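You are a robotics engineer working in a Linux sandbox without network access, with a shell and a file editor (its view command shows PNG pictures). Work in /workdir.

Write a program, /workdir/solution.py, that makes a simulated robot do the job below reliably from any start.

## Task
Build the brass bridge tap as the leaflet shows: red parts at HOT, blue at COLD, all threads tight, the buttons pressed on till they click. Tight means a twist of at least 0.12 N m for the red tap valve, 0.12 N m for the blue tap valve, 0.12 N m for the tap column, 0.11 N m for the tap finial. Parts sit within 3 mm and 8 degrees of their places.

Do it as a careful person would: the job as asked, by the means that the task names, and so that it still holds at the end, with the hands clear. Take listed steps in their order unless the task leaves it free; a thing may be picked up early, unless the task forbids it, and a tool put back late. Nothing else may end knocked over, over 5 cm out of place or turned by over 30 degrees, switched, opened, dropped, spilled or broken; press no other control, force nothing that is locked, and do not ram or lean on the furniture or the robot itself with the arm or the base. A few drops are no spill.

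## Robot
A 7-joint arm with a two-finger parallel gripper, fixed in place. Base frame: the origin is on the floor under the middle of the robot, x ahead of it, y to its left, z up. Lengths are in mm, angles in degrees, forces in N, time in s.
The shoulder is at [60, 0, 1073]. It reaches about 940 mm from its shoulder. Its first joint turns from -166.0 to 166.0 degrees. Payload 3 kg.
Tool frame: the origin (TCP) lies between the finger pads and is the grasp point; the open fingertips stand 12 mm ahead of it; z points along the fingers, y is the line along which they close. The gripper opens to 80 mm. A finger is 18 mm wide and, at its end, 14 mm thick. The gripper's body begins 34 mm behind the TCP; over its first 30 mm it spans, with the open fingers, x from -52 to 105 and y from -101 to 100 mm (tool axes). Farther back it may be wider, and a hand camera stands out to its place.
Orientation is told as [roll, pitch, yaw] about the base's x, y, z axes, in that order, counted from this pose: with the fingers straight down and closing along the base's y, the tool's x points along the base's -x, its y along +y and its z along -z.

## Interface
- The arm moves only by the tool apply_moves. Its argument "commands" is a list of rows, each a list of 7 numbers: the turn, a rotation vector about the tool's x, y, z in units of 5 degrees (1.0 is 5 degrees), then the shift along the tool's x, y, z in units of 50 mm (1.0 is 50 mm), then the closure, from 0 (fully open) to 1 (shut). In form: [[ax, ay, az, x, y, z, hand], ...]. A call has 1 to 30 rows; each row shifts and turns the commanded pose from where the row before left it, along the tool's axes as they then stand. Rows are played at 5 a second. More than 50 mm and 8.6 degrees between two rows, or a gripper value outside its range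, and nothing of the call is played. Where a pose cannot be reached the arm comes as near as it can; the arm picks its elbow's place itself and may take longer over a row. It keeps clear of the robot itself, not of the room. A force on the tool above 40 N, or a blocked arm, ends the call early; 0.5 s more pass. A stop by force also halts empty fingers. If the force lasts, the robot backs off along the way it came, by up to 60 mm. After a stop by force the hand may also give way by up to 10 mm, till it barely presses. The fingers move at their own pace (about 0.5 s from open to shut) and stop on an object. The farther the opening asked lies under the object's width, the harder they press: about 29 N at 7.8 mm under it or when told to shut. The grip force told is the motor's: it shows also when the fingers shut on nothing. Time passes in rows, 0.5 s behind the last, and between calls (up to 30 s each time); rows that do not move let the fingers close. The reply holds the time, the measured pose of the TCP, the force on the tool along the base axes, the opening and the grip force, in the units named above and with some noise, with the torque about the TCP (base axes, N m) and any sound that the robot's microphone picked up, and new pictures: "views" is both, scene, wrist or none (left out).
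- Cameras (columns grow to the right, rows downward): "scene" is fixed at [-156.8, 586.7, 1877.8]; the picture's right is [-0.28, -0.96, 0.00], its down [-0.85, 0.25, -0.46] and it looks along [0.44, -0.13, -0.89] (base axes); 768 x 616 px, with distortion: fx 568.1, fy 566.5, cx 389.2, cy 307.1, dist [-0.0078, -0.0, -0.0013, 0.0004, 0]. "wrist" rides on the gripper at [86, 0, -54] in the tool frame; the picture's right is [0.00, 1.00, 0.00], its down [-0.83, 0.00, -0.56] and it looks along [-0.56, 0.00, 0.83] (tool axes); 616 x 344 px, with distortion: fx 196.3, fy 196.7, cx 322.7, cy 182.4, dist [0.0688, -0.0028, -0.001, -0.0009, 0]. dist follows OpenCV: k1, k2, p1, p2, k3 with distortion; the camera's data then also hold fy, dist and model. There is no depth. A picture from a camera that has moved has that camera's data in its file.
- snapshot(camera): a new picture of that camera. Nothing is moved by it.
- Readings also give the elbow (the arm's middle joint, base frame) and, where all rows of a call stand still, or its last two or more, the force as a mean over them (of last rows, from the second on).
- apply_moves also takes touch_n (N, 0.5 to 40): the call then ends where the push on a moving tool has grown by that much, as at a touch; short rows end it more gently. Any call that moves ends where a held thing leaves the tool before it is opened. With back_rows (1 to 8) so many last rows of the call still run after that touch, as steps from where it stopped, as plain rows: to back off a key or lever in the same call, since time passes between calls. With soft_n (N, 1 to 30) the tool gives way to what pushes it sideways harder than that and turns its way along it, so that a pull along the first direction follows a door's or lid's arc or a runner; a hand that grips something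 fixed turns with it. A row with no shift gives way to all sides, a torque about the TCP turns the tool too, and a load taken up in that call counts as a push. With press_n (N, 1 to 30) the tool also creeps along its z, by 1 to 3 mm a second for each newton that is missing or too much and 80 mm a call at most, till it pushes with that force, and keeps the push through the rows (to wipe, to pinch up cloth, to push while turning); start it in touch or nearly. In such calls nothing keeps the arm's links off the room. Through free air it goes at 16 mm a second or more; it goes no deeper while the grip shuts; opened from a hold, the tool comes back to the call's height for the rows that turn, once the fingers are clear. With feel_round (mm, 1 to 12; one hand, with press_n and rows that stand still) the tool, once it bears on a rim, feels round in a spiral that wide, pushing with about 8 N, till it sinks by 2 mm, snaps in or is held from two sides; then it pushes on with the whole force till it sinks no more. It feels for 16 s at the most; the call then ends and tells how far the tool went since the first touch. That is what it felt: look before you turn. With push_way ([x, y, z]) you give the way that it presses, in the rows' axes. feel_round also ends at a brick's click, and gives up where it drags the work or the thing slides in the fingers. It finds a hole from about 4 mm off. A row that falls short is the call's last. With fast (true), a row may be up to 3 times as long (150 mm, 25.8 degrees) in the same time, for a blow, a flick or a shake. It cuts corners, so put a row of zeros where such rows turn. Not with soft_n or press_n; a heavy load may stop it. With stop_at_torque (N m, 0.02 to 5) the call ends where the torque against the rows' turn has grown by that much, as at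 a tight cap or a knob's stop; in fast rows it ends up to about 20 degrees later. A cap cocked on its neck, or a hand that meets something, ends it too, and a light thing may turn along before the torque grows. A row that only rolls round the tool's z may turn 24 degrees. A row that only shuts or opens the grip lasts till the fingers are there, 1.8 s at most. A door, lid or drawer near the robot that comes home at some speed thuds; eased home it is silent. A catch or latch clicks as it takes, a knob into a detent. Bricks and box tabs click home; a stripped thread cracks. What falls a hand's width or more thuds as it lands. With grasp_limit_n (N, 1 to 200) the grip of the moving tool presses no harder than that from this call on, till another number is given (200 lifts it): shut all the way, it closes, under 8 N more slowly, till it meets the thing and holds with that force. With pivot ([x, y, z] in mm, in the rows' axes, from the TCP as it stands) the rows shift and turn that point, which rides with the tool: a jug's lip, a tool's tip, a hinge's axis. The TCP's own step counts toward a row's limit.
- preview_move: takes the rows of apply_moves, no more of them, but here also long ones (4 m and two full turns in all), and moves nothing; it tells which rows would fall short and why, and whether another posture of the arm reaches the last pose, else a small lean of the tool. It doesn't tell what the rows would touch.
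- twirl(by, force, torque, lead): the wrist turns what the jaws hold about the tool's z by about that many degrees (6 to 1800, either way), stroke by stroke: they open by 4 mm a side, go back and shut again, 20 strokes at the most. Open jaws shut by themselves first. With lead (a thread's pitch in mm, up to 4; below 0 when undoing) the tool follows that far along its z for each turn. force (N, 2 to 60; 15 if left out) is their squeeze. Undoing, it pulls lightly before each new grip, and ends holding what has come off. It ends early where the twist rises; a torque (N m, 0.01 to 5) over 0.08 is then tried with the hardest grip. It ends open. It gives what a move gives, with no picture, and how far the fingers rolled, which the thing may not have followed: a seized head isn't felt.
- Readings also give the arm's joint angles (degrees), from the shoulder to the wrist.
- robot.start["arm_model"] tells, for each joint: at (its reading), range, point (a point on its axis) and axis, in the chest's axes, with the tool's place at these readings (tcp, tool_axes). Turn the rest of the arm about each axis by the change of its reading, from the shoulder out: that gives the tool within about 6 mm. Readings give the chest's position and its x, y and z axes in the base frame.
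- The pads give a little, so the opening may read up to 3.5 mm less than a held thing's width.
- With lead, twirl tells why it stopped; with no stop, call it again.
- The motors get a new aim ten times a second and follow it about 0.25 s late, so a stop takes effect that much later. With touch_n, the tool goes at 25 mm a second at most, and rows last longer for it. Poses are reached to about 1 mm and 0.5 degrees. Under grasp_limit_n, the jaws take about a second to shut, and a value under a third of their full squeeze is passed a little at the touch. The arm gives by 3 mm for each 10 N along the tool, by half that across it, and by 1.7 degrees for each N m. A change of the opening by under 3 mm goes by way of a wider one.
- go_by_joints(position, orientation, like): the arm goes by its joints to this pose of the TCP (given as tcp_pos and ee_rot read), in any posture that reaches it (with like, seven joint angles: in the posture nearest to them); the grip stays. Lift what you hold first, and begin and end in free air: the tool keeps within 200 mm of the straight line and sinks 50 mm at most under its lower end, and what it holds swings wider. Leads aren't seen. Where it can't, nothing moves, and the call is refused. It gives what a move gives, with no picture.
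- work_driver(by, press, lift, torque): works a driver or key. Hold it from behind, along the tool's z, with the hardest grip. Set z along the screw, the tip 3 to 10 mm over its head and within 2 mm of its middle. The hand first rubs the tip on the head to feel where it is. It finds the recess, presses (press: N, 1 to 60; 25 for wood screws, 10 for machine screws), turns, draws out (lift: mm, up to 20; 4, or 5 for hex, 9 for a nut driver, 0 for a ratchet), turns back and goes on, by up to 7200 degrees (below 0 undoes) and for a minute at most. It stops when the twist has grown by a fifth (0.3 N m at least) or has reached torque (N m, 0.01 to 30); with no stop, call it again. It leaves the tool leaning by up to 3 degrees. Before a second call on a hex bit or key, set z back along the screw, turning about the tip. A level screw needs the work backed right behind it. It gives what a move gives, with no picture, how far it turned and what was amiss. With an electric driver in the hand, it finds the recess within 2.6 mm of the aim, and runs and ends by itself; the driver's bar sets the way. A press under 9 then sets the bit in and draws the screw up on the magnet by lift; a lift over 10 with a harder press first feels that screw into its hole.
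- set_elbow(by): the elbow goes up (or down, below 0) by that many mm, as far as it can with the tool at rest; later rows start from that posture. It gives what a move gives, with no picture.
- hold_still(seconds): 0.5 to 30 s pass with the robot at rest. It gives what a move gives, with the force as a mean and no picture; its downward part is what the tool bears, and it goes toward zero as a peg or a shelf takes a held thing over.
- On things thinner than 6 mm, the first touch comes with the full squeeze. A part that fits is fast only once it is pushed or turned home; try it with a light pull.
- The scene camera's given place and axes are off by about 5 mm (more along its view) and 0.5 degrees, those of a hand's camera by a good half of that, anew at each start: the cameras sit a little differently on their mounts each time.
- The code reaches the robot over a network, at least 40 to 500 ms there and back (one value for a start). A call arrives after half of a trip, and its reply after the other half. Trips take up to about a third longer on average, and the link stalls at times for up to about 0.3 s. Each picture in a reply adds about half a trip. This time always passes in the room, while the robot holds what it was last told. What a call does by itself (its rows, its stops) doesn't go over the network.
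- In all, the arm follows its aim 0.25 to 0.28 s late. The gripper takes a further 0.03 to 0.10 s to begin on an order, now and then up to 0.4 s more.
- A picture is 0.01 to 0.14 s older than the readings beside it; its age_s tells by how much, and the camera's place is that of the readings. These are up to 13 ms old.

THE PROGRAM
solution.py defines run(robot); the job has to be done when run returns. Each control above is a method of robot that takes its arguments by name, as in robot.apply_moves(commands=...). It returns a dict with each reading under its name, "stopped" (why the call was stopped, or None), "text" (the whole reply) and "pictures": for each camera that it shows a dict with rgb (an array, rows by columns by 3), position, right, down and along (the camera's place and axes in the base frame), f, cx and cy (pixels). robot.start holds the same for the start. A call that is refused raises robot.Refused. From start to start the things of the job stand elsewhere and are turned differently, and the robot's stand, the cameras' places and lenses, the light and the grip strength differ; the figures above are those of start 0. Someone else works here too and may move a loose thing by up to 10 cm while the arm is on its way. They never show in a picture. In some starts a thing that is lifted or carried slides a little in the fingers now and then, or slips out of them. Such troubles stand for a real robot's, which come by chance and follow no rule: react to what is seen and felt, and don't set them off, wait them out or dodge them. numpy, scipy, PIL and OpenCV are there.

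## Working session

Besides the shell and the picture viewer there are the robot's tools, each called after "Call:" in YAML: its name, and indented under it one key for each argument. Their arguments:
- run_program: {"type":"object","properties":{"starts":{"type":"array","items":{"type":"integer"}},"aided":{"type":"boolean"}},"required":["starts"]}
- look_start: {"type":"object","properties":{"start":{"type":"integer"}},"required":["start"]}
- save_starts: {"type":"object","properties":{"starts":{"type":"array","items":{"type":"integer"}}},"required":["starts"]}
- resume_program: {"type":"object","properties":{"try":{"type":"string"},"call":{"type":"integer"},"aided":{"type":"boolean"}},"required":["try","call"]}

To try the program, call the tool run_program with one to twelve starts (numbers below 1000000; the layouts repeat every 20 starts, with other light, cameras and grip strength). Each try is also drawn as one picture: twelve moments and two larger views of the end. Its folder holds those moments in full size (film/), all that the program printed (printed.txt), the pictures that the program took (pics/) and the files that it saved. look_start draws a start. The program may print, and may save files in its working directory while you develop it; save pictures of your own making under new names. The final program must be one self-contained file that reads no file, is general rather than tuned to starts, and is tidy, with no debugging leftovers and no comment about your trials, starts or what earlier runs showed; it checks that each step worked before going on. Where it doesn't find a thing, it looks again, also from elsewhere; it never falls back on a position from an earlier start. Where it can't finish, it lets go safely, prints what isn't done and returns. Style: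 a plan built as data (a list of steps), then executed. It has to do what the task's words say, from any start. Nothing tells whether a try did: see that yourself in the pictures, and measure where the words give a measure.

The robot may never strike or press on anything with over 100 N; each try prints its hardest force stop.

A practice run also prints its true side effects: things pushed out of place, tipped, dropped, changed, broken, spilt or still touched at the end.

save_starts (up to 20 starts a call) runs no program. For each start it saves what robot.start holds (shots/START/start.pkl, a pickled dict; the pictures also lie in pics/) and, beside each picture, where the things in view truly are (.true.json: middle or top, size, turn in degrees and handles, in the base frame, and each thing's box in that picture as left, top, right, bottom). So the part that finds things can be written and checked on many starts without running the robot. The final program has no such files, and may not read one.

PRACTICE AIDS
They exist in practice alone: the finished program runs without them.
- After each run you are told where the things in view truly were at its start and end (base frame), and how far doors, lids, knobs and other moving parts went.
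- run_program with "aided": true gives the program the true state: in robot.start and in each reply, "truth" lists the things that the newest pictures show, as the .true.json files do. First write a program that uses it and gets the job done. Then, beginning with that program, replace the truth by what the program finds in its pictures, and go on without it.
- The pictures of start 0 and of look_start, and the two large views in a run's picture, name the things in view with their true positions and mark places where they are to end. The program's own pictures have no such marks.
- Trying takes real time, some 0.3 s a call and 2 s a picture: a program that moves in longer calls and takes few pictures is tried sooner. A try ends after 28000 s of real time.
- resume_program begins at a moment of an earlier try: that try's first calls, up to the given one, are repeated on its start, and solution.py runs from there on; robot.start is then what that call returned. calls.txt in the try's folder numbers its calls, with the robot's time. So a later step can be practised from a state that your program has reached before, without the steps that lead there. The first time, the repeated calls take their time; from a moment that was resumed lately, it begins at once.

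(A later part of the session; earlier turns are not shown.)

```bash
cd /workdir; cat src/h_plan.py src/i_hand.py
```

```text
# ---------------------------------------------------------------- keeping clear

FINGERTIP = 12.3


def box_points(xs, ys, zs, spacing):
    """Points on the faces of a box that is given by its range along each axis."""
    ticks = [np.linspace(low, high, int(np.ceil((high - low) / spacing)) + 1) for low, high in (xs, ys, zs)]
    points = np.array(list(itertools.product(*ticks)))
    return points[np.any((points == points.min(0)) | (points == points.max(0)), axis=1)]


def finger_points(inner, outer):
    """The room that the fingers take while their gap changes between two widths."""
    points = box_points((0, 4), (0, 6), (0, 8), 1) * (4.75, 1 / 6, -5.8) + (-9.5, 0, FINGERTIP)
    thickness = np.clip(10 - 0.55 * points[:, 2], 14.5, 28)
    points[:, 1] = inner / 2 + points[:, 1] * ((outer - inner) / 2 + thickness)
    return np.vstack([points, points * (1, -1, 1)])


HAND_POINTS = np.vstack([box_points((-31, 31), (-101, 101), (-108, -34), 13),
                         box_points((-53, -31), (-26, 26), (-104, -42), 13),
                         box_points((31, 70), (-18, 18), (-110, -72), 13),
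                         box_points((70, 105), (-18, 18), (-95, -48), 13),
                         box_points((-50, 50), (-50, 50), (-240, -108), 25)])
HAND_REACH = 108.0


class Relief:
    """The heights of things as seen from above, each widened by a margin on demand."""

    def __init__(self, things, floor, middle):
        self.grid = Grid(middle, 720, 1.5)
        self.heights = np.full((self.grid.count, self.grid.count), floor, np.float32)
        for thing in things:
            points = thing.surface.astype(np.float32)
            np.maximum.at(self.heights, self.grid.index(points), points[:, 2])
        self.widened = {}

    def widen(self, margin):
        if margin not in self.widened:
            size = 2 * round(margin / self.grid.cell) + 1
            brush = cv2.getStructuringElement(cv2.MORPH_ELLIPSE if 3 < size < 20 else cv2.MORPH_RECT, (size, size))
            self.widened[margin] = cv2.dilate(self.heights, brush)
        return self.widened[margin]

    def under(self, points, margin):
        return self.widen(margin)[self.grid.index(points)]

    def room(self, points, height=None):
        """Level distances from points to the nearest thing over a height, or else to any step."""
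        closed = self.widen(3)
        plain = self.widen(4.5) - closed < 2 if height is None else closed <= height
        distances = cv2.distanceTransform(plain.astype(np.uint8), cv2.DIST_L2, 5)
        return distances[self.grid.index(points)] * self.grid.cell + 3

    def clearance(self, poses, points, margin):
        """For each pose, the least height over the relief of some points that ride with it."""
        points = points.astype(np.float32)
        gaps = [np.zeros(0)]
        for first in range(0, len(poses), 200):
            batch = poses[first:first + 200]
            placed = (points @ np.array([pose.R.T for pose in batch], np.float32)
                      + np.array([pose.p for pose in batch], np.float32)[:, None])
            gaps.append((placed[..., 2] - self.under(placed, margin)).min(1))
        return np.concatenate(gaps)


# ---------------------------------------------------------------- planning

@dataclass
class Grasp:
    """The tool's pose in a part's frame, the width held, and the opening to come down with."""
    tool: Pose
    width: float
    opening: float
    cost: float = 0.0


def cheapest_first(options, costs):
    return [options[i] for i in np.argsort(costs, kind="stable")]


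def grip_axes(grip, pitches):
    """Tool axes in the part's frame for closing on a grip; at pitch 0 they point down its axis."""
    frame = swing(UP, grip.end - grip.start)
    leaning = [tool_axes(-90, pitch) for pitch in pitches]
    return [spun @ R for spun in (frame @ rot_z(angle) for angle in grip.flats or range(0, 360, 15)) for R in leaning]


def fits_in_hand(points, width, opening):
    """Whether a part, given in the tool's frame, stays off the palm and lets the pads close."""
    x, y, z = points.T
    on_palm = (z < -31.5) & (x > -56) & (x < 34) | (z < -45)
    in_the_way = (np.abs(x) < 8) & (z < FINGERTIP) & (np.abs(y) > width / 2 + 2) & (np.abs(y) < opening / 2 + 30)
    return not (on_palm | in_the_way).any()


def righting(kind, held, width):
    """How best to set down a part that has this pose in the tool's frame.

    Gives a cost, the tool's direction that then points down, and the TCP's height over the table.
    """
    top = held.R @ kind.rest[2]
    if kind.flips and top[2] > 0:
        top = -top
    angles = np.radians(np.arange(-80, 81, 4))
    downs = np.vstack([-top, np.stack([np.sin(angles), 0 * angles, np.cos(angles)], axis=1)])
    corners = vec((31, 101, -34), (-53, 26, -42), (105, 18, -48), (-31, 101, -34), (-50, 50, -108))
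    tips = vec((9.5, width / 2 + 21, FINGERTIP), (-9.5, width / 2 + 21, FINGERTIP))
    sideways = np.column_stack([downs[:, 0], np.abs(downs[:, 1]), downs[:, 2]])
    hand = np.maximum((sideways @ corners.T).max(1) + 6, (sideways @ tips.T).max(1) + 1.5)
    part = (downs @ held.to_world(kind.shape.hull).T).max(1)
    drop, tilt = np.maximum(hand - part, 0), angle_between(-downs, top)
    costs = (np.where(tilt < kind.steady, 12 * (tilt / kind.steady) ** 2, 30 + tilt / 3)
             + np.where(drop < kind.steady / 6, 1.5 * drop, 500) + (angle_between(downs, UP) / 35) ** 2)
    best = costs.argmin()
    return costs[best], downs[best], max(hand[best], part[best])


class Planner:
    """Finds tool poses that the arm can reach and that keep it clear of what is on the table."""

    def __init__(self, kinematics, world):
        self.kinematics, self.world = kinematics, world

    def relief(self, without=(), extra=()):
        things = [thing for thing in self.world.things if thing not in without] + list(extra)
        return Relief(things, self.world.floor, self.world.body.pose.p)

    def reachable(self, poses, relief):
        """Which poses the arm reaches with travel to spare and its forearm over the relief."""
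        spare, joints = self.kinematics.solve(poses)
        forearm = np.linspace(joints[:, 3], joints[:, 5], 7, axis=1)
        return (spare > 5) & ((forearm[..., 2] - relief.under(forearm, 50)).min(1) > 70)

    def first_reachable(self, options, poses_of, relief):
        """The first of some options all of whose poses are reachable, or None."""
        for first in range(0, len(options), 40):
            batch = options[first:first + 40]
            fine = self.reachable([pose for option in batch for pose in poses_of(option)], relief)
            fine = fine.reshape(len(batch), -1).all(1)
            if fine.any():
                return batch[fine.argmax()]
        return None

    def efforts(self, start, goals):
        """About how many seconds it takes to get from a pose to each of some others."""
        leans, twists = self.kinematics.leans_and_twists([start, *goals])
        angles = np.hypot(twists - twists[0], np.degrees(np.linalg.norm(leans - leans[0], axis=1)))
        return np.maximum(angles[1:] / 35, [np.linalg.norm(goal.p - start.p) / 200 for goal in goals])

    def route(self, start, goal, opening, held=None):
        """Poses from straight over the start to straight over the goal that pass above everything."""
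        length, angle = self.kinematics.span(start, goal)
        rows = max(length / 42, angle / 7)
        shares = np.linspace(0, 1, int(3 * rows) + 2)
        poses = self.kinematics.between(start, goal, shares)
        for pose in poses[1:-1]:
            pose.p += level(self.kinematics.bearing(pose.p)) * max(0, 310 - self.kinematics.distance(pose.p))
        points = np.vstack([HAND_POINTS, finger_points(opening, opening)] + ([held.surface[::7]] if held else []))
        lift = np.maximum(16 - self.relief().clearance(poses, points, 13), 0)
        apart = np.maximum(np.abs(shares[:, None] - shares) * rows - 0.6, 0)
        lift = np.maximum((lift - 35 * apart).max(1), 0)
        return [pose.moved(height * UP) for pose, height in zip(poses, lift)]

    def vantage(self, place, distance, near, unlike=()):
        """A handy pose from which the hand camera sees a place, and from another side than before."""
        relief = self.relief()
        axes = [near.R] + [self.kinematics.facing(place, twist, outward)
                           for twist in range(-90, 200, 30) for outward in (0, 20, 40)]
        rays = unit(vec((-0.45, 0, 1), (-0.45, 0.55, 1), (-0.45, -0.55, 1), (-0.1, 0, 1), (-0.8, 0, 1)))
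        poses, costs = [], []
        for R, ray, stretch in itertools.product(axes, rays, (1, 1.3, 1.7)):
            sight = R @ ray
            if sight[2] < -0.6:
                line = place - sight * np.arange(35, stretch * distance, 8)[:, None]
                hidden = np.any(line[:, 2] < relief.under(line, 7))
                alike = sum(max(0, 42 - angle_between(sight, place - pose.to_world(CAMERA_PLACE))) for pose in unlike)
                poses.append(Pose(place - sight * stretch * distance - R @ CAMERA_PLACE, R))
                costs.append(8 * hidden + alike / 4 + 12 * (stretch - 1))
        poses = cheapest_first(poses, costs + self.efforts(near, poses))
        return self.first_reachable(self.in_free_air(poses, relief), lambda pose: [pose], relief)

    def in_free_air(self, poses, relief):
        points = np.vstack([HAND_POINTS, finger_points(OPEN_WIDE, OPEN_WIDE)])
        return list(itertools.compress(poses, relief.clearance(poses, points, 13) > 18))

    def clear_grasps(self, thing, grip, tools, relief, most_lift):
        """Grasps from tool poses in a part's frame, each raised till it touches nothing else."""
        up = thing.pose.R[2]
        tools = [tool for tool in tools if up @ tool.axis < -0.35 and abs(up @ tool.R[:, 1]) < 0.6]
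        poses = [thing.pose @ tool for tool in tools]
        palm = relief.clearance(poses, HAND_POINTS, 7) - 4
        grasps = []
        for play, margin, cost in ((14, 4.5, 0), (9, 3, 3), (5, 1.5, 10)):
            opening = max(grip.width, grip.clear_width) + play
            fingers = relief.clearance(poses, finger_points(grip.width + 2 * margin, opening), margin) - 1.5
            lifts = np.maximum(-np.minimum(palm, fingers), 0)
            for i in np.flatnonzero(lifts < most_lift):
                tool = tools[i].moved(lifts[i] * up)
                covered = grip.covered(tool)
                if covered > 3 and fits_in_hand(tool.to_local(thing.shape.points[::5]), grip.width, opening):
                    grasps.append(Grasp(tool, grip.width, opening, cost + 1.5 * max(8 - covered, 0)))
        return grasps

    def best_grasp(self, thing, grasps, near, relief):
        def poses(grasp):
            return [thing.pose @ grasp.tool, (thing.pose @ grasp.tool).moved(50 * UP)]
        efforts = self.efforts(near, [thing.pose @ grasp.tool for grasp in grasps])
        return self.first_reachable(cheapest_first(grasps, efforts + [grasp.cost for grasp in grasps]), poses, relief)

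    def fitting_grasp(self, thing, near, relief, places=()):
        """A grasp by which a part can be fitted; places are poses that it must then be able to take."""
        kind, grip = thing.kind, thing.kind.grips[0]
        axes = [tool_axes(0), tool_axes(180)] if kind is SPOUT else grip_axes(grip, [0])
        grasps = self.clear_grasps(thing, grip, [Pose(kind.held_at, R) for R in axes], relief, 2.0)
        for grasp in grasps:
            camera_faces_away = np.linalg.norm(grasp.tool.to_world(CAMERA_PLACE)[:2]) > 100
            grasp.cost += 12 * camera_faces_away
        if places:
            grasps = [grasp for grasp in grasps if self.reachable([place @ grasp.tool for place in places], relief).all()]
        return self.best_grasp(thing, grasps, near, relief)

    def shifting_grasp(self, thing, near, relief):
        """A grasp by which a part can be set down elsewhere, as nearly upright as may be."""
        best = None
        for aside in (0, 3.5, 7):
            grasps = [best] if best else []
            for rank, grip in enumerate(thing.kind.grips):
                tools = [Pose(grip.middle - R @ vec(x, 0, depth), R)
                         for R in grip_axes(grip, range(-180, 180, 8)) for x in {-aside, aside} for depth in (1, 6)]
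                for grasp in self.clear_grasps(thing, grip, tools, relief, 16):
                    pose = thing.pose @ grasp.tool
                    grasp.cost += (righting(thing.kind, grasp.tool.inverse(), grip.width)[0] + rank + aside / 3
                                   + (angle_between(pose.axis, -UP) / 35) ** 2 + 25 * pose.R[2, 1] ** 2)
                    grasps += [grasp] * int(grasp.cost < 400)
            best = self.best_grasp(thing, grasps, near, relief)
            if best and best.cost < 10:
                break
        return best

    def free_spots(self, kind, near, relief):
        """Bare places on the table within easy reach, the handiest first, with a cost for each."""
        spots, floor = self.world.bare_spots, self.world.floor
        distances = self.kinematics.distance(spots)
        room = relief.room(spots) * (np.abs(relief.under(spots, 3) - spots[:, 2]) < 1.5)
        costs = (np.linalg.norm(spots - near.p, axis=1) / 100 + np.maximum(np.abs(distances - 550) - 110, 0) / 8
                 + np.maximum(kind.shape.radius + 35 - room, 0) / 3
                 + np.maximum(HAND_REACH + 25 - relief.room(spots, floor + 50), 0) / 8)
        if kind.shape.high[2] > 50:
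            for other in self.world.loose:
                costs += np.maximum(HAND_REACH + 25 - np.linalg.norm(spots - other.centre, axis=1), 0) / 15
        order = [i for i in np.argsort(costs) if room[i] > min(kind.shape.radius, 30) + 12][:40]
        return spots[order], costs[order]

    def putting_pose(self, held, width, near, reserved):
        """Where the tool sets the held part down on a free spot, away from things yet to come."""
        relief = self.relief(extra=reserved)
        _, down, height = righting(held.kind, held.pose, width)
        tipped = swing(DOWNWARD @ down, -UP) @ DOWNWARD
        poses, costs = [], []
        for spot, cost in zip(*self.free_spots(held.kind, near, relief)):
            for R in turns(np.outer(range(0, 360, 20), UP)) @ tipped:
                poses.append(Pose(spot - (R @ held.centre) * (1, 1, 0) + height * UP, R))
                costs.append(cost)
        poses = cheapest_first(poses, costs + self.efforts(near, poses))
        fine = ((relief.clearance(poses, HAND_POINTS, 7) > 4)
                & (relief.clearance(poses, finger_points(width, width + 12), 4.5) > 1))
        poses = [pose for pose in itertools.compress(poses, fine)
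                 if np.abs(relief.under(pose.to_world(held.surface[::9]), 7) - pose.p[2] + height).max() < 1.5]
        return self.first_reachable(poses, lambda pose: [pose, pose.moved(50 * UP)], relief)
# ---------------------------------------------------------------- looking, picking and putting down

TABLE_REACH = 650.0
SWEEP_HEIGHT = 360.0
# Arcs to look from: radius, the wrist's twist, its outward tip, and bearings from the tap's.
SWEEP = [(470, 0, -18, (-50, -25, 0, 25, 50)), (660, 175, 25, (-39, -13, 13, 39))]
WIDER_SWEEP = [(600, 175, 30, (-52, -26, 0, 26, 52)), (430, 0, -35, (-62, -37, -12, 12, 37, 62))]


class Hand:
    """Looks, picks up and puts down, keeping the world up to date as it does."""

    def __init__(self, arm, world):
        self.arm, self.world = arm, world
        self.planner = Planner(arm.kinematics, world)
        self.held = None
        self.held_width = 0.0
        self.lost_at = None

    def travel(self, goal, rest=0):
        """Goes to a pose over everything in the way, and feels its way down to it."""
        arm = self.arm
        route = self.planner.route(arm.pose, goal, max(arm.opening, arm.width), self.held)
        if route[0].p[2] > arm.pose.p[2] + 10:
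            self.check(arm.go(route[0], pace=25))
        sinks = route[-1].p[2] > goal.p[2] + 12
        self.check(arm.go(*route[1:-1], route[-1] if sinks else goal, rest=0 if sinks else rest))
        if sinks:
            self.check(arm.go(goal, pace=10, rest=rest, touch_n=6))

    def check(self, arrived=True):
        if self.held and ("left the tool" in self.arm.stopped or self.arm.opening < self.held_width - 6):
            name, self.held, self.lost_at = self.held.kind.name, None, self.arm.pose.p
            raise Setback(f"the {name} slipped out of the fingers")
        if not arrived:
            raise Setback(f"a move ended early: {self.arm.stopped or 'out of reach'}")

    def look_from(self, pose):
        if pose is None:
            raise Setback("there is no pose to look from")
        if not self.held:
            self.arm.width = OPEN_WIDE
        self.travel(pose, rest=1)
        return self.arm.look()

    def look_round(self, place, distance, near=None):
        """Two views of a place from different sides, the second one handy for a pose."""
        first = self.planner.vantage(place, distance, near or self.arm.pose)
        second = first and self.planner.vantage(place, distance, first, unlike=[first])
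        if near and second:
            first, second = second, first
        return [self.look_from(first), self.look_from(second)]

    def sweep(self, arcs=SWEEP):
        """Pictures from high over the table, along arcs round the robot's stand."""
        kinematics, views = self.arm.kinematics, []
        middle = vec(*kinematics.shoulder[:2], self.world.floor + SWEEP_HEIGHT)
        for radius, twist, outward, bearings in arcs:
            eyes = [middle + radius * level(kinematics.bearing(self.world.body.pose.p) + b) for b in bearings]
            axes = [kinematics.facing(eye, twist, outward) for eye in eyes]
            poses = [Pose(eye - R @ CAMERA_PLACE, R) for eye, R in zip(eyes, axes)]
            to_first, to_last = self.planner.efforts(self.arm.pose, [poses[0], poses[-1]])
            views += [self.look_from(pose) for pose in (poses if to_first < to_last else poses[::-1])]
        return views

    def find_tap(self):
        """Finds the tap again after it has been moved."""
        world = self.world
        for distance in (260, 340):
            views = self.look_round(world.body.pose.at(60), distance)
            if world.track_tap(views):
                return
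            before = world.body.pose
            world.move_tap(face_labels(spot_body(views, Grid(before.p, 280, 4.0), world.floor)[1], views))
            if world.track_tap(views):
                return
            world.move_tap(before)
        raise Setback("the tap body is not to be seen")

    def review(self, views, place, reach):
        """Brings the parts round a place up to date, after making sure of the tap."""
        agreement, area = self.world.tap_agreement(views)
        if area > 2000 and agreement < 0.3:
            self.find_tap()
        self.world.find_parts(views, place, reach)

    def inspect(self, thing, near=None):
        """Takes a close look at a loose part; gives what is now known of it, or None if it is gone."""
        for _ in range(3):
            place = thing.centre
            distance = 135 + 1.3 * thing.shape.radius
            self.review(self.look_round(place, distance, near), place, 50 + thing.shape.radius)
            alike = [other for other in self.world.loose if other.kind is thing.kind and other.near(place, 130)]
            if not alike:
                self.lost_at = place
                return None
            thing = min(alike, key=lambda other: np.linalg.norm(other.centre - place))
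            if np.linalg.norm(thing.centre - place) < 30:
                break
        return thing

    def search(self, kind):
        """Looks for a part: round the place where one was lost, then all over the table."""
        world = self.world
        if self.lost_at is not None:
            place, self.lost_at = vec(*self.lost_at[:2], world.floor + 10), None
            self.review(self.look_round(place, 270), place, 170)
        for arcs in (SWEEP, WIDER_SWEEP):
            if not any(thing.kind is kind for thing in world.loose):
                self.review(self.sweep(arcs), world.body.pose.p, TABLE_REACH)

    def measure_held(self, view):
        """Corrects the held part's pose by a picture: it may have slid down, and a long one swung.

        The pads fix its place across them, so what the fit finds there is the camera's error.
        """
        part, hinge = Thing(self.held.kind, view.tool @ self.held.pose), view.tool.R[:, 1]
        down = unit(hinge * hinge[2] - UP)
        ways = np.array([np.r_[hinge, 0, 0, 0], np.r_[down, 0, 0, 0],
                         np.r_[np.radians(np.cross(hinge, part.centre - view.tool.at(4))), hinge],
                         np.r_[np.cross(hinge, down), 0, 0, 0]])
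        ways = ways[:2 + (part.shape.radius > 28) + (part.kind is SPOUT)]
        ranges = [(-0.6, 0, 0.6), range(-5, 10), np.linspace(-12, 12, 21), range(-3, 4)]
        steps = np.array(list(itertools.product(*ranges[:len(ways)])))
        motions, centre = steps @ ways, part.centre
        poses = [part.pose.turned(R, centre).moved(shift) for R, shift in zip(turns(motions[:, 3:]), motions[:, :3])]
        scores = edge_shares(part, view, poses) - 0.004 * np.abs(steps).sum(1)
        options = [(pose, ways.T) for pose in [part.pose, *cheapest_first(poses, -scores)[:5]]]
        things, merits = Witnesses([view], centre).rate(part.kind, options, by_colour=part.kind is not SPOUT)
        merits[0] += 0.04
        best = things[merits.argmax()]
        self.held.pose = view.tool.inverse() @ best.pose.moved(hinge * dot(hinge, centre - best.centre))

    def close_on(self, thing, grasp):
        """Comes down on a part and grips it."""
        arm, pose = self.arm, thing.pose @ grasp.tool
        way_in = unit(pose.axis - UP)
        arm.width = grasp.opening
        self.travel(pose.moved(-way_in * 30))
        self.check(arm.go(pose.moved(-way_in * 8), pace=8, touch_n=4))
        if arm.go(pose, pace=4, touch_n=4):
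            arm.settle(pose, within=0.8, tries=1)
        self.check(np.linalg.norm(arm.pose.p - pose.p) < 3)
        planned = grasp.tool.inverse()
        held = planned.moved(((arm.pose.inverse() @ thing.pose).p - planned.p) * (1, 0, 1))
        arm.grip(0)
        if not -4.5 < arm.opening - grasp.width < 3.5:
            found = arm.opening
            arm.grip(grasp.opening)
            raise Setback(f"the fingers closed to {found:.0f} mm on the {thing.kind.name}")
        self.held, self.held_width = Thing(thing.kind, held), arm.opening

    def pick(self, thing, grasp):
        self.close_on(thing, grasp)
        self.world.loose.remove(thing)
        self.check(self.arm.go(self.arm.pose.moved(45 * UP), pace=12))

    def let_go(self, play=11.0):
        """Opens the fingers and draws them off."""
        arm = self.arm
        self.held = None
        arm.grip(min(arm.opening + play, OPEN_WIDE))
        arm.go(arm.pose.moved(unit(UP - arm.pose.axis) * 28), pace=10)

    def put_down(self, reserved):
        """Sets the held part on a free spot, as nearly upright as it can be."""
        arm = self.arm
        self.measure_held(arm.look())
        pose = self.planner.putting_pose(self.held, self.held_width, arm.pose, reserved)
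        if pose is None:
            raise Setback(f"there is no free spot for the {self.held.kind.name}")
        self.travel(pose.moved(18 * UP))
        arm.go(pose.moved(-1.5 * UP), pace=2.5, touch_n=2.5)
        self.check()
        self.world.loose.append(Thing(self.held.kind, arm.pose @ self.held.pose))
        self.let_go()
```

```bash
cd /workdir; cat src/f_world.py src/g_arm.py src/j_survey.py
```

```text
# ---------------------------------------------------------------- what is on the table

class World:
    """The tap as far as it is built, the scenery round it, and the parts that lie loose."""

    def __init__(self, body):
        self.body = body
        self.tap = [body]
        self.scenery = []
        self.loose = []
        self.bare_spots = np.empty((0, 3))
        self.usual_match = 0.0

    @property
    def floor(self):
        return self.body.pose.p[2]

    @property
    def things(self):
        return self.tap + self.scenery + self.loose

    def one(self, kind):
        return next(thing for thing in self.things if thing.kind is kind)

    def move_tap(self, pose):
        before = self.body.pose.inverse()
        for thing in self.tap[1:]:
            thing.pose = pose @ (before @ thing.pose)
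        self.body.pose = pose

    def support(self, points, inset=0.0):
        """Heights of the level surfaces under points, not counting a rim of this width."""
        sizes = {BODY: BASE_SIZE, BOARD: BOARD_SIZE, BLOCK: BLOCK_SIZE}
        heights = np.zeros(np.shape(points)[:-1])
        for thing in [self.body, *self.scenery]:
            if thing.kind in sizes:
                length, width, height = sizes[thing.kind]
                x, y, _ = thing.pose.to_local(points).T
                heights = np.maximum(heights, height * (outside(x, y, length, width) < -inset))
        return self.floor + heights

    def standing_spout(self, pose):
        """A spout's pose with its hub set on what is under it, and the ways in which it can then move."""
        pose = Pose((*pose.p[:2], self.support(pose.p) + 1.8), rot_z(pose.yaw) @ turn(vec(0, 1, 0), pose.tilt))
        hinge = pose.R[:, 1]
        nodding = np.r_[np.radians(np.cross(hinge, pose.R @ SPOUT.shape.centre)), hinge]
        return pose, np.column_stack([SLIDE_AND_SPIN, nodding])

    def can_rest(self, thing):
        """Whether a part can stay as it is: on something, in nothing, and with its middle borne."""
        points = thing.surface[::2]
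        if (points[:, 2] - self.support(points, 2.5)).min() < -2.5:
            return False
        touching = points[:, 2] < self.support(points, -1.5) + 1.8
        for other in self.things:
            if other.kind not in (BOARD, BLOCK) and other.near(thing.centre, thing.shape.radius):
                touching |= cKDTree(other.surface).query(points, distance_upper_bound=3)[0] < 3
        ways = circle(12).T
        return touching.any() and ((points[touching] - thing.centre)[:, :2] @ ways).max(0).min() > -1.5

    def missing(self):
        """The kinds of which some part is neither fitted nor known to lie somewhere."""
        return [kind for kind in PARTS if sum(thing.kind is kind for thing in self.things) < kind.count]

    def explain(self, views, things):
        for view in views:
            view.forget()
            for thing in things:
                view.explain(thing, 7 if thing.kind is LEAFLET else 2.5)

    def find_scenery(self, views, robot_place):
        self.explain(views, self.tap)
        pose = spot_leaflet(views, Grid(self.body.pose.p, 520, 4.0), self.floor, robot_place)[1]
        self.scenery = [Thing(LEAFLET, pose)]
        fit_edges(self.scenery, views, SLIDE_AND_SPIN, (6, 4, 3, 2), self.tap)
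        self.explain(views, self.tap + self.scenery)
        for kind, size in ((BOARD, BOARD_SIZE), (BLOCK, BLOCK_SIZE)):
            board = Thing(kind, spot_board(views, Grid(self.body.pose.p, 650, 3.0), self.floor, size)[1])
            fit_edges([board], views, SLIDE_AND_SPIN, (4, 3, 2), self.things)
            self.scenery.append(board)

    def find_peg(self, views):
        """The peg is at one of two corners of its board: under the spout, or else where it shows."""
        pegs = [Thing(PEG, self.one(BOARD).pose @ Pose(PEG_PLACE * (side, side, 1))) for side in (-1, 1)]

        def likelihood(peg):
            covered = any(part.kind is SPOUT and np.linalg.norm(part.pose.p - peg.pose.p) < 15 for part in self.loose)
            return 1.0 if covered else fit_edges([peg], Witnesses(views, peg.centre).views, SLIDE, (2, 1.5, 1.5))
        self.scenery.append(max(pegs, key=likelihood))

    def find_bare_spots(self, views):
        """Places that show plain wood, well within the spread of the things and off the block's holes."""
        grid = Grid(self.body.pose.p, 650, 5.0)
        layers, _ = grid.mosaic(views, self.floor, lambda view: view.evidence[[WOOD]] / 100)
        rows, columns = np.nonzero(ndimage.minimum_filter(layers[0], 3)[::3, ::3] > 0.2)
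        spots = np.insert(grid.place(3 * rows, 3 * columns), 2, self.floor, axis=1)
        certain = [thing for thing in self.things if thing.kind not in (SEAT, SEAL)]
        sides = ConvexHull(np.vstack([thing.pose.to_world(thing.shape.hull)[:, :2] for thing in certain])).equations
        x, y, _ = self.one(BLOCK).pose.to_local(spots).T
        off_holes = (np.abs(x) < 12) | (outside(x, y, *BLOCK_SIZE[:2]) > 0)
        spots = spots[off_holes & ((spots[:, :2] @ sides[:, :2].T + sides[:, 2]).max(1) < -30)]
        self.bare_spots = np.column_stack([spots[:, :2], self.support(spots)])

    def find_parts(self, views, place, reach):
        """Replaces what is believed of the loose parts round a place by what the views show."""
        def in_review(point):
            return np.linalg.norm((point - place)[:2]) < reach and sum(view.shows(point) for view in views) > 1
        doubted = [thing for thing in self.loose if in_review(thing.centre)]
        self.loose = [thing for thing in self.loose if thing not in doubted]
        self.explain(views, self.things)
        candidates = [(thing, Witnesses(views, thing.centre)) for thing in doubted]
        wanted = [kind for kind in PARTS if sum(thing.kind is kind for thing in self.tap) < kind.count]
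        for colour, seed in spot_colours(views, Grid(place, reach + 90, 3.0), self.floor):
            witnesses = Witnesses(views, seed)
            if np.linalg.norm((seed - place)[:2]) < reach + 80 and witnesses.on_wood() > 0.5:
                candidates += [(Thing(kind, witnesses.climb(kind.shape, pose, self.floor)[1]), witnesses)
                               for kind in wanted if colour in kind.colours
                               for score, pose in guesses(kind, witnesses, self.floor, 2) if score > 0]
        while candidates:
            scores = [witnesses.area(thing) for thing, witnesses in candidates]
            if max(scores) < 40:
                break
            thing, witnesses = candidates.pop(int(np.argmax(scores)))
            surplus = thing.kind not in self.missing()
            if witnesses.agreement(thing) > (0.5 if surplus else 0.2):
                thing.clarity = self.settle(thing, views)
                if thing.clarity > (0.15 if surplus else 0.115):
                    self.loose.append(thing)
                    for view in views:
                        view.explain(thing, 2.5)

    def settle(self, thing, views):
        """Chooses among the ways in which a part may stand or lie there; tells how clearly it shows."""
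        kind, floor = thing.kind, self.floor
        witnesses = Witnesses(views, thing.pose.at(kind.anchor))
        options = [(witnesses.climb(kind.shape, pose, floor, spread=0.8)[1], FREE)
                   for pose in [thing.pose] + [pose for _, pose in guesses(kind, witnesses, floor, 3)]]
        options.append((thing.pose, FREE))
        if kind is SPOUT:
            options += [self.standing_spout(pose) for pose, _ in options if pose.tilt < 30]
        else:
            freedoms = SLIDE_AND_SPIN if kind.period else SLIDE
            supports = set(self.support(thing.centre + 5 * vec((1, 1, 0), (1, -1, 0), (-1, 1, 0), (-1, -1, 0))))
            for support, flip in itertools.product(supports, (0,) if kind.flips or kind.steady < 20 else (0, 180)):
                R = rot_z(thing.pose.yaw) @ turn(vec(1, 0, 0), flip)
                standing = Pose((*thing.centre[:2], support + kind.shape.high[2] * (flip > 0)), R)
                options.append((witnesses.climb(kind.shape, standing, floor, freedoms=freedoms)[1], freedoms))
        near = [other for other in self.things if other.near(thing.centre, 150)]
        choices, merits = witnesses.rate(kind, options, near)
        for i, (choice, (_, freedoms)) in enumerate(zip(choices, options)):
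            if kind.flips and choice.pose.tilt > 90:
                choice.pose = choice.pose.turned(turn(choice.pose.R[:, 0], 180), choice.centre)
            if freedoms is not FREE:
                merits[i] += 0.12
            elif kind is not SPOUT and not self.can_rest(choice):
                merits[i] -= 0.4 if choice.pose.tilt < 65 else 0.15
        thing.pose = choices[merits.argmax()].pose
        return witnesses.clarity(thing, near)

    def tap_agreement(self, views):
        """How well the bridge's brass shows where it is believed to be, and its area in view."""
        pose = self.body.pose
        net, whole = Witnesses(views, self.body.centre, spread=80).areas(BRIDGE, [pose.p], [pose.R])
        return net[0] / max(whole[0], 1), whole[0]

    def track_tap(self, views, others=()):
        """Fits the tap anew from where it was believed to be; tells whether it is there."""
        before = self.body.pose
        witnesses = Witnesses(views, self.body.centre, spread=80)
        for climb in (False, True):
            body = Thing(BODY, witnesses.climb(BRIDGE, before, -np.inf, 1.5, 9, SLIDE_AND_SPIN)[1] if climb else before)
            self.move_tap(body.pose)
            match = fit_edges([body], views, SLIDE_AND_SPIN, (4, 3, 3, 2, 2, 1.5, 1.5), [*self.tap[1:], *others])
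            self.move_tap(body.pose)
            if match > 0.45 * self.usual_match and self.tap_agreement(views)[0] > 0.42:
                return True
        self.move_tap(before)
        return False
# ---------------------------------------------------------------- the arm

DOWNWARD = np.diag([-1.0, 1.0, -1.0])
OPEN_WIDE = 80.0
STRETCHED_ELBOW = 28.0
CAMERA_PLACE = vec(86, 0, -54)


def tool_axes(yaw, lean=0.0):
    """Fingers down, turned by yaw; a positive lean swings them away from the camera's side."""
    return rot_z(yaw) @ turn(vec(0, 1, 0), -lean) @ DOWNWARD


class Kinematics:
    """The arm's joints as robot.start describes them, for judging poses before going there."""

    def __init__(self, start):
        model = start["arm_model"]
        chest = Pose(start["chest position"], np.array(start["chest axes"]).T)
        self.rest = np.array(model["at"], float)
        self.limits = np.array(model["range"], float)
        self.points = chest.to_world(model["point"])
        self.axes = unit(np.array(model["axis"]) @ chest.R.T)
        self.tool = chest @ Pose(model["tcp"], np.array(model["tool_axes"]).T)
        self.shoulder = self.points[0]

    def bearing(self, point):
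        return heading(point - self.shoulder)

    def distance(self, point):
        return np.linalg.norm((point - self.shoulder)[..., :2], axis=-1)

    def facing(self, point, twist, outward=0.0, lean=0.0):
        """Tool axes over a point: twisted from the outward direction, and tipped to point outward."""
        bearing = self.bearing(point)
        return turn(np.cross(level(bearing), UP), outward) @ tool_axes(bearing + twist, lean)

    def leans_and_twists(self, poses):
        """Splits tool poses into leans (rotation vectors) and the wrist's twists from outward."""
        axes = np.array([pose.R for pose in poses])
        leans = unit(np.cross(-UP, axes[:, :, 2])) * np.radians(angle_between(axes[:, :, 2], -UP))[:, None]
        yaws = heading(-Rotation.from_rotvec(-leans).apply(axes[:, :, 0]))
        return leans, wrap(yaws - self.bearing(np.array([pose.p for pose in poses])) - 45) + 45

    def between(self, a, b, shares):
        """Poses on the straight way from a to b, with the wrist kept off its end stop."""
        (lean_a, lean_b), (twist_a, twist_b) = self.leans_and_twists([a, b])
        shares = np.asarray(shares, float)[:, None]
        yaws = self.bearing(a.p) + twist_a + shares * (wrap(self.bearing(b.p) - self.bearing(a.p)) + twist_b - twist_a)
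        axes = Rotation.from_rotvec(lean_a + (lean_b - lean_a) * shares).as_matrix() @ turns(yaws * UP) @ DOWNWARD
        return [Pose(p, R) for p, R in zip(a.p + (b.p - a.p) * shares, axes)]

    def span(self, a, b):
        """Length in mm and turn in degrees of the way from a to b."""
        poses = self.between(a, b, np.linspace(0, 1, 5))
        return np.linalg.norm(b.p - a.p), sum(p.angle_to(q) for p, q in zip(poses[:-1], poses[1:]))

    def forward(self, joints):
        R = np.tile(np.eye(3), (len(joints), 1, 1))
        shift = np.zeros((len(joints), 3))
        points, axes = [], []
        for point, axis, angles in zip(self.points, self.axes, (joints - self.rest).T):
            points.append(R @ point + shift)
            axes.append(R @ axis)
            R = R @ Rotation.from_rotvec(angles[:, None] * axis, degrees=True).as_matrix()
            shift = points[-1] - R @ point
        return R @ self.tool.p + shift, R @ self.tool.R, np.stack(points, 1), np.stack(axes, 1)

    def solve(self, poses):
        """Spare travel in degrees of the tightest joint (elbow up), and the joints' places."""
        want_p, want_R = np.array([p.p for p in poses]), np.array([p.R for p in poses])
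        joints = np.tile(vec(0, 15, 0, 95, 0, 70, 0), (len(poses), 1))
        joints[:, 0], joints[:, 6] = self.bearing(want_p), -self.leans_and_twists(poses)[1]
        moving = [0, 1, 3, 4, 5, 6]
        for _ in range(22):
            p, R, points, axes = self.forward(joints)
            twist = Rotation.from_matrix(want_R @ R.transpose(0, 2, 1)).as_rotvec()
            error = np.hstack([want_p - p, twist * 300])
            jacobian = np.dstack([np.cross(axes, p[:, None] - points), axes * 300])[:, moving]
            normal = jacobian @ jacobian.transpose(0, 2, 1) + 100 * np.eye(6)
            step = np.degrees(np.linalg.solve(normal, jacobian @ error[..., None]))[..., 0]
            joints[:, moving] += step / np.maximum(np.abs(step).max(1, keepdims=True) / 20, 1)
            joints[:, 3] = np.maximum(joints[:, 3], STRETCHED_ELBOW)
        spare = np.minimum(joints - self.limits[:, 0], self.limits[:, 1] - joints)
        spare[:, 3] = np.minimum(spare[:, 3], joints[:, 3] - STRETCHED_ELBOW)
        spare[:, 5] = np.minimum(spare[:, 5], joints[:, 5])
        return np.where(np.linalg.norm(error, axis=1) < 2, spare.min(1), -1.0), points


class Setback(Exception):
    """Something did not work out, and is worth another try."""


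class Arm:
    """Moves the tool along poses, and keeps the newest readings and the sounds heard."""

    def __init__(self, robot):
        self.robot = robot
        self.kinematics = Kinematics(robot.start)
        self.camera = Camera()
        self.heard = set()
        self._take(robot.start)
        self.width = OPEN_WIDE

    def _take(self, reply):
        self.reply = reply
        turned = Rotation.from_euler("xyz", reply["ee_rot"], degrees=True).as_matrix()
        self.pose = Pose(reply["tcp_pos"], turned @ DOWNWARD)
        self.opening = reply["gripper_width"]
        self.stopped = reply["stopped"] or ""
        for line in reply["text"].splitlines():
            if line.startswith("heard:"):
                self.heard.update(line.replace(",", " ").split()[1:])

    def call(self, name, **arguments):
        try:
            self._take(getattr(self.robot, name)(**arguments))
        except self.robot.Refused as refusal:
            raise Setback(f"{name} was refused: {refusal}") from refusal

    def play(self, poses, rest=0, **options):
        """Sends one row a pose and then resting rows; tells whether all of them were played."""
        closure = float(np.clip(1 - self.width / OPEN_WIDE, 0, 1))
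        rows = []
        for before, after in zip([self.pose, *poses], poses):
            step = before.inverse() @ after
            spin = Rotation.from_matrix(step.R).as_rotvec(degrees=True)
            rows.append(np.round([*spin / 5, *step.p / 50, closure], 6).tolist())
        rows += [[0.0] * 6 + [closure]] * rest
        for first in range(0, len(rows), 30):
            self.call("apply_moves", commands=rows[first:first + 30], **options)
            if self.stopped or "out of reach" in self.reply["text"]:
                return False
        return True

    def go(self, *waypoints, pace=42.0, rest=0, **options):
        """Goes through the waypoints at pace mm a row at most, easing out of and into rest."""
        path = [self.pose, *waypoints]
        legs = [self.kinematics.span(a, b) for a, b in zip(path[:-1], path[1:])]
        marks = np.cumsum([0] + [max(length / pace, angle / 7.0, 1e-6) for length, angle in legs])
        eased = marks[-1] > 1.5
        strides = np.ones(int(np.ceil(marks[-1] + eased)))
        strides[[0, -1]] = 0.5
        stations = np.interp(np.cumsum(strides) / strides.sum() * marks[-1], marks, np.arange(len(path)))
        legs = np.minimum(stations.astype(int), len(waypoints) - 1)
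        poses = [self.kinematics.between(path[leg], path[leg + 1], [station - leg])[0]
                 for leg, station in zip(legs, stations)]
        return self.play(poses, rest, **options)

    def settle(self, goal, within=0.55, tries=3):
        """Corrects what the joints' friction has left of a move."""
        for _ in range(tries):
            if np.linalg.norm((goal.p - self.pose.p) * (1, 1, 0.4)) < within and self.pose.angle_to(goal) < 0.5:
                return
            self.go(goal, pace=5, rest=1)

    def grip(self, width, **options):
        self.width = width
        self.play([], rest=2, **options)

    def look(self):
        return View(self.robot.snapshot(camera="wrist")["pictures"]["wrist"], self.camera, self.pose, self.opening)

    def overview(self):
        return View(self.robot.snapshot(camera="scene")["pictures"]["scene"], Camera())
# ---------------------------------------------------------------- the first look round

USUAL_TABLE_HEIGHT = 900.0


def spot_tap(arm):
    """The body's rough place from the fixed camera, with the arm drawn aside if it hides it."""
    kinematics = arm.kinematics
    grid = Grid(kinematics.shoulder, 900, 5.0)
    sightings = []
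    for bearing in (0, 45, -45):
        sightings.append(spot_body([arm.overview()], grid, USUAL_TABLE_HEIGHT))
        if sightings[-1][0] > 0.22:
            break
        aside = kinematics.shoulder + 330 * level(bearing) + 200 * UP
        arm.go(Pose(aside, kinematics.facing(aside, 0)))
    return Thing(BODY, max(sightings, key=lambda sighting: sighting[0])[1])


def locate_tap(world, views):
    """The body's pose to a few mm, from the sweep's pictures."""
    body = world.body
    grid = Grid(body.pose.p, 300, 4.0)
    sightings = [spot_body(views, grid, world.floor + rise) for rise in range(-60, 61, 20)]
    pose = face_labels(max(sightings, key=lambda sighting: sighting[0])[1], views)
    body.pose = Witnesses(views, pose.at(60), most=7).climb(BODY.shape, pose, -np.inf, 1.6, 9, UPRIGHT)[1]
    fit_edges([body], views, SLIDE_AND_SPIN, (5, 4, 3, 3))


def feel_height(hand):
    """Sets the body's height by touching the middle post with the shut fingers."""
    arm, body = hand.arm, hand.world.body
    poses = [Pose(body.pose.at(RIM_HEIGHT + FINGERTIP + 28), tool_axes(body.pose.yaw + side)) for side in (-90, 90)]
    poses = cheapest_first(poses, hand.planner.efforts(arm.pose, poses))
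    above = hand.planner.first_reachable(poses, lambda pose: [pose], hand.planner.relief()) or poses[0]
    arm.width = 0.0
    hand.travel(above)
    if arm.go(above.moved(-45 * UP), pace=3, touch_n=3):
        raise Setback("the tap body was not under the fingers")
    arm.play([], rest=6, press_n=3)
    body.pose = Pose((*body.pose.p[:2], arm.pose.p[2] - FINGERTIP - RIM_HEIGHT), body.pose.R)
    arm.go(above, pace=15)


def circle_tap(hand):
    """Close pictures of the body from four sides."""
    kinematics, planner = hand.arm.kinematics, hand.planner
    place, relief = hand.world.body.pose.at(RIM_HEIGHT), planner.relief()
    poses = []
    for twist in (170, 90, 0, -80):
        axes = [kinematics.facing(place, twist, outward) for outward in (0, 10, 20, 30)]
        options = [Pose(place - R @ (CAMERA_PLACE + distance * unit(vec(-0.4, 0, 0.9))), R)
                   for distance in (195, 230, 270) for R in axes]
        options = [pose for pose in planner.in_free_air(options, relief) if pose.p[2] > place[2] + 75]
        poses.append(planner.first_reachable(options, lambda pose: [pose], relief))
    return [hand.look_from(pose) for pose in poses if pose]


def calibrate(world, camera, far_views, near_views):
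    """Fits the body and the camera's mount together; tells how well they then match the pictures."""
    fit_edges([world.body], far_views, SLIDE_AND_SPIN, (5, 4, 3, 3))
    fit_edges([world.body], far_views, SLIDE_AND_SPIN, (4, 3, 3), camera=camera)
    reaches = [6, 5, 4, 4] + [3] * 6 + [2] * 6 + [1.5] * 4
    return fit_edges([world.body], far_views + near_views, SLIDE_AND_SPIN, reaches, camera=camera)


def survey(arm):
    """Finds the tap, trues up the hand camera on it and maps the table; gives the hand for that world."""
    arm.camera = Camera()
    world = World(spot_tap(arm))
    hand = Hand(arm, world)
    arm.go(arm.pose.moved(max(world.floor + 285 - arm.pose.p[2], 0) * UP))
    views = hand.sweep()
    arm.camera.wood = wood_colour(views)
    locate_tap(world, views)
    world.find_scenery(views, arm.kinematics.shoulder)
    close_views = circle_tap(hand)
    fit_edges([world.body], close_views, SLIDE_AND_SPIN, (6, 4, 3))
    feel_height(hand)
    for view in views:
        view.forget()
    world.usual_match = calibrate(world, arm.camera, views, close_views)
    if world.usual_match < 0.2:
        raise Setback("the pictures of the tap body do not agree")
    views += close_views
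    world.find_scenery(views, arm.kinematics.shoulder)
    world.find_parts(views, world.body.pose.p, TABLE_REACH)
    world.find_peg(views)
    world.find_bare_spots(views)
    return hand


def first_look(arm):
    """Surveys the table, again if that goes wrong; gives the hand for the job, or None."""
    for _ in range(3):
        try:
            return survey(arm)
        except Setback as setback:
            print(f"first look: {setback}")
            arm.go(arm.pose.moved(max(USUAL_TABLE_HEIGHT + 300 - arm.pose.p[2], 0) * UP), pace=20)
    return None
```

```bash
cd /workdir; cat dev/ed.py dev/build.py dev/hooks.py dev/tr.sh; cat dev/data.py | head -150
```

```text
def sub(name,old,new,count=1):
    p=f'/workdir/src/{name}.py'; s=open(p).read()
    assert s.count(old)>=1,(name,old[:70]); assert count!=1 or s.count(old)==1,('many',name,old[:70])
    open(p,'w').write(s.replace(old,new))
def swap(name,start,end,new):
    """replaces from the line containing start up to (not including) end"""
    p=f'/workdir/src/{name}.py'; s=open(p).read(); assert s.count(start)==1,(s.count(start),start)
    i=s.index(start); j=s.index(end,i+len(start)) if end else len(s)
    open(p,'w').write(s[:i]+new+s[j:])
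import glob, sys
parts=[open(f).read().strip('\n') for f in sorted(glob.glob('/workdir/src/*.py'))]
s='\n\n\n'.join(parts)+'\n'
if len(sys.argv)>1:
    s+=open('/workdir/dev/hooks.py').read()
    for extra in sys.argv[2:]: s+='\n'+extra+'\n'
compile(s,'solution.py','exec'); open('/workdir/solution.py','w').write(s); print(len(s.split('\n')),'lines')


# ================= practice hooks
import sys, time, pickle, json, traceback
sys.path.insert(0, '/workdir/dev')
from logrobot import Logged
_plain_run = run
NAMES = {'bridge tap body': BODY, 'valve seat': SEAT, 'valve cover': COVER, 'cross handle': HANDLE, 'spout seal': SEAL, 'swan spout': SPOUT,
         'red tap valve': RED_VALVE, 'blue tap valve': BLUE_VALVE, 'red tap button': RED_BUTTON, 'blue tap button': BLUE_BUTTON,
         'tap column': COLUMN, 'tap finial': FINIAL}
_S = {}
def _fmt(x): return np.array2string(np.round(np.asarray(x, float), 1), separator=',', suppress_small=True).replace(' ', '')
def _vs_truth(t):
    c = [u for u in (_S['r'].seen or []) if NAMES.get(u['name']) is t.kind]
    s = f"{t.kind.name} c={_fmt(t.centre)} tilt={t.pose.tilt:.0f} m={t.clarity:.2f}"
    if c:
        u = min(c, key=lambda u: np.linalg.norm(t.centre - u['centre'])); s += f" err={_fmt(t.centre - u['centre'])} truetilt={u['tilt']}"
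    return s
def _state():
    h = _S.get('hand')
    if not h: return None
    w = h.world; d = lambda ts: [(t.kind.name, t.pose.p, t.pose.R) for t in ts]
    return dict(n=_S['r'].n, tap=d(w.tap), scenery=d(w.scenery), loose=d(w.loose), held=d([h.held] if h.held else []), usual=w.usual_match,
                mount=(h.arm.camera.mount.p, h.arm.camera.mount.R), wood=h.arm.camera.wood, width=h.arm.width, held_width=h.held_width)
def _hook(owner, name, after=None, before=None):
    old = owner[name] if isinstance(owner, dict) else getattr(owner, name)
    def new(*a, **k):
        if before: _S['r'].say(f'> {name}', before(*a, **k))
        t0 = time.process_time(); out = old(*a, **k)
        if after: _S['r'].say(f'< {name}', after(out, *a, **k), f'cpu={time.process_time() - t0:.1f}')
        return out
    owner.__setitem__(name, new) if isinstance(owner, dict) else setattr(owner, name, new)
def _held(h): return f"held p={_fmt(h.held.pose.p)} tilt={_fmt(Rotation.from_matrix(swing(-UP, h.held.pose.axis)).as_rotvec(degrees=True))}"
_old_init = Hand.__init__
def _init(s, *a): _old_init(s, *a); _S['hand'] = s
Hand.__init__ = _init
_old_look = Arm.look
def _look(s):
    f = sys._getframe(1); names = []
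    while f and len(names) < 4:
        if f.f_code.co_name not in ('new', 'look_from', 'look_round', '<listcomp>'): names.append(f.f_code.co_name)
        f = f.f_back
    _S['r'].tag = dict(by=names, step=_S.get('step'), state=_state()); return _old_look(s)
Arm.look = _look
def _begin(s, step):
    _S['step'] = PLAN.index(step); return f"======== {_S['step']} {step} t={s.arm.reply['time']} cpu={time.process_time():.0f}"
_hook(Builder, 'carry_out', before=_begin)
_hook(globals(), 'locate_tap', lambda o, w, v: _vs_truth(w.body))
_hook(globals(), 'feel_height', lambda o, h: h.world.floor)
_hook(globals(), 'calibrate', lambda o, w, c, *a: f"{o:.2f} {_vs_truth(w.body)} mount={_fmt(c.mount.p)}")
def _surveyed(h, arm):
    pickle.dump(h.world.bare_spots, open('bare.pkl', 'wb'))
    return f"missing={[k.name for k in h.world.missing()]} spots={len(h.world.bare_spots)}"
_hook(globals(), 'survey', _surveyed)
_hook(Hand, 'inspect', lambda o, *a, **k: o and _vs_truth(o))
_old_review = Hand.review
def _review(s, views, place, reach):
    pickle.dump(dict(n=_S['r'].n, count=len(views), place=place, reach=reach, state=_state()), open('reviews.pkl', 'ab')); _old_review(s, views, place, reach)
Hand.review = _review
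_hook(Hand, 'search', before=lambda s, k: k.name)
_hook(Hand, 'find_tap', before=lambda s: '')
_hook(Hand, 'pick', lambda o, s, t, g: f"{_held(s)} w={s.held_width}", lambda s, t, g: f"{t.kind.name} cost={g.cost:.1f} open={g.opening} lean={angle_between((t.pose @ g.tool).axis, -UP):.0f}")
_hook(Hand, 'measure_held', lambda o, s, *a, **k: _held(s))
_hook(Hand, 'put_down', lambda o, s, *a: _vs_truth(s.world.loose[-1]), lambda s, *a: '')
_hook(World, 'track_tap', lambda o, s, *a, **k: f"{o} p={_fmt(s.body.pose.p)} yaw={s.body.pose.yaw:.2f}")
_hook(Builder, 'shift', before=lambda s, t, *a, **k: t.kind.name)
_plain_foot = Builder.foot_height
def _gauged(o, s, step, views):
    if o is None: return f'{step} None views={len(views)}'
    a, b = step.spin_of(s.world.body, o)
    return f'{step} dz={o.p[2] - s.world.floor - step.home:.1f} yaw={a - b:.1f} tilt={o.tilt:.0f} views={len(views)}'
_hook(Builder, 'gauge', _gauged)
_hook(Builder, 'retake', before=lambda s, t: str(t))
_hook(Builder, 'lower', lambda o, s, *a, **k: f"{o} foot={_plain_foot(s):.1f}")
_print = print
def print(*a): _S['r'].say('PRINT', *a); _print(*a)
def run(robot):
    _S['r'] = r = Logged(robot)
    pickle.dump(robot.start, open('start.pkl', 'wb'))
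    try:
        _plain_run(r)
    except Exception:
        r.say(traceback.format_exc()); _print(traceback.format_exc()[-600:])
    import resource
    r.say('end cpu', time.process_time(), 'MB', resource.getrusage(resource.RUSAGE_SELF).ru_maxrss // 1024)
#!/bin/bash
# trace summary: tr.sh run [from-step] [to-step] [width]
awk -v a="${2:--1}" -v b="${3:-99}" 'BEGIN{s=-1} /========/{s=$5} s>=a && s<=b' $1/trace.txt | grep -E "^#|twirl|stopped|heard|reach|press" | sed 's/the force on the tool changed by as much as was asked.*got/TOUCH/; s/apply_ comma/n/; s/; the commanded pose is now the measured one//; s/ cpu=0\.[0-9]$//; s/ r=\[[^]]*\]//; s/mean force: \[[^]]*\]//' | cut -c1-${4:-220}
import sys; sys.path.insert(0,'/workdir/dev')
from load import *
from logrobot import read_pics
np.set_printoptions(suppress=True,linewidth=200)
NAMES={'bridge tap body':BODY,'valve seat':SEAT,'valve cover':COVER,'cross handle':HANDLE,'spout seal':SEAL,'swan spout':SPOUT,'red tap valve':RED_VALVE,'blue tap valve':BLUE_VALVE,
 'red tap button':RED_BUTTON,'blue tap button':BLUE_BUTTON,'tap column':COLUMN,'tap finial':FINIAL,'parts block':BLOCK,'parts board':BOARD,'leaflet':LEAFLET}
def tool_of(rd): return Pose(rd['tcp_pos'],Rotation.from_euler('xyz',rd['ee_rot'],degrees=True).as_matrix()@DOWNWARD)
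def view_of(p,cam): return View(p['pictures']['wrist'],cam,tool_of(p['reading']),p['reading']['gripper_width'])
def survey_views(n,cam): return [view_of(p,cam) for p in read_pics(f'/workdir/runs/011_start{n}')[:13]]
def grid(ims,n):
    ims=list(ims); ims+=[np.zeros_like(ims[0])]*(-len(ims)%n)
    return np.vstack([np.hstack(ims[k:k+n]) for k in range(0,len(ims),n)])
def paint(view):
    col=np.array([(0,200,255),(255,255,255),(90,90,90),(0,0,255),(255,80,0),(120,0,120),(0,90,0)],'f4')
    return np.clip(np.tensordot(np.maximum(view.evidence,0)/100,col,(0,0)),0,255).astype('u1')
def outline(view,things,im=None,col=(0,255,0)):
    im=view.rgb[:,:,::-1].copy() if im is None else im
    z=im.shape[1]/view.rgb.shape[1]
    for t in things:
        X=t.shape.contours(t.pose.to_local(view.eye),600)[0]
        for q in view.project(t.pose.to_world(X)):
            if abs(q).max()<2000: cv2.circle(im,tuple(((q+0.5)*z-0.5).round().astype(int)),0,col,-1)
    return im
def crop(view,things,centre,w=90,size=250,draw=True):
    d=unit(centre-view.eye); ex=unit(np.cross(d,UP+1e-3)); ey=np.cross(d,ex); D=np.linalg.norm(centre-view.eye)
    a,b=np.meshgrid(*[(np.arange(size)-size/2)*w/size]*2)
    im=cv2.remap(view.rgb,view.project(centre+a[...,None]*ex+b[...,None]*ey).astype('f4'),None,cv2.INTER_CUBIC)[:,:,::-1].copy()
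    for t in things if draw else []:
        X=t.pose.to_world(t.shape.contours(t.pose.to_local(view.eye),500)[0])-view.eye
        for q in np.stack([X@ex,X@ey],1)/(X@d)[:,None]*D*size/w+size/2: cv2.circle(im,tuple(q.round().astype(int)),0,(0,255,0),-1)
    return im
KN={k.name:k for k in PARTS+[BODY,LEAFLET,BOARD,BLOCK,PEG]}
def ortho(R): return Rotation.from_matrix(R).as_matrix()
def things_of(ts): return [Thing(KN[a],Pose(b,ortho(c))) for a,b,c in ts]
def world_at(p):
    s=p['tag']['state']; W=World(things_of(s['tap'])[0]); W.tap=[W.body]+things_of(s['tap'])[1:]; W.scenery=things_of(s['scenery']); W.loose=things_of(s['loose']); W.usual_match=s['usual']
    return W
def cam_at(p): s=p['tag']['state']; return Camera(Pose(*s['mount']),s['wood'])
def held_at(p): h=things_of(p['tag']['state']['held']); return h[0] if h else None
def wrist_pics(run): return [p for p in read_pics(run if run.startswith('/') else '/workdir/runs/'+run) if 'wrist' in p['pictures'] and p['tag']]
def label(im,s): cv2.putText(im,str(s),(2,12),0,0.4,(0,255,255),1); return im
def vs_truth(t,truth):
    c=[u for u in truth if NAMES.get(u['name']) is t.kind]
    if not c: return 999,0,None
    u=min(c,key=lambda u:np.linalg.norm(t.centre-u['centre'])); tt=min(u['tilt'],180-u['tilt']) if t.kind.flips else u['tilt']
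    return np.linalg.norm((t.centre-u['centre']-vec(.7,0,.3))*(1,1,0.5)),t.pose.tilt-tt,u
```

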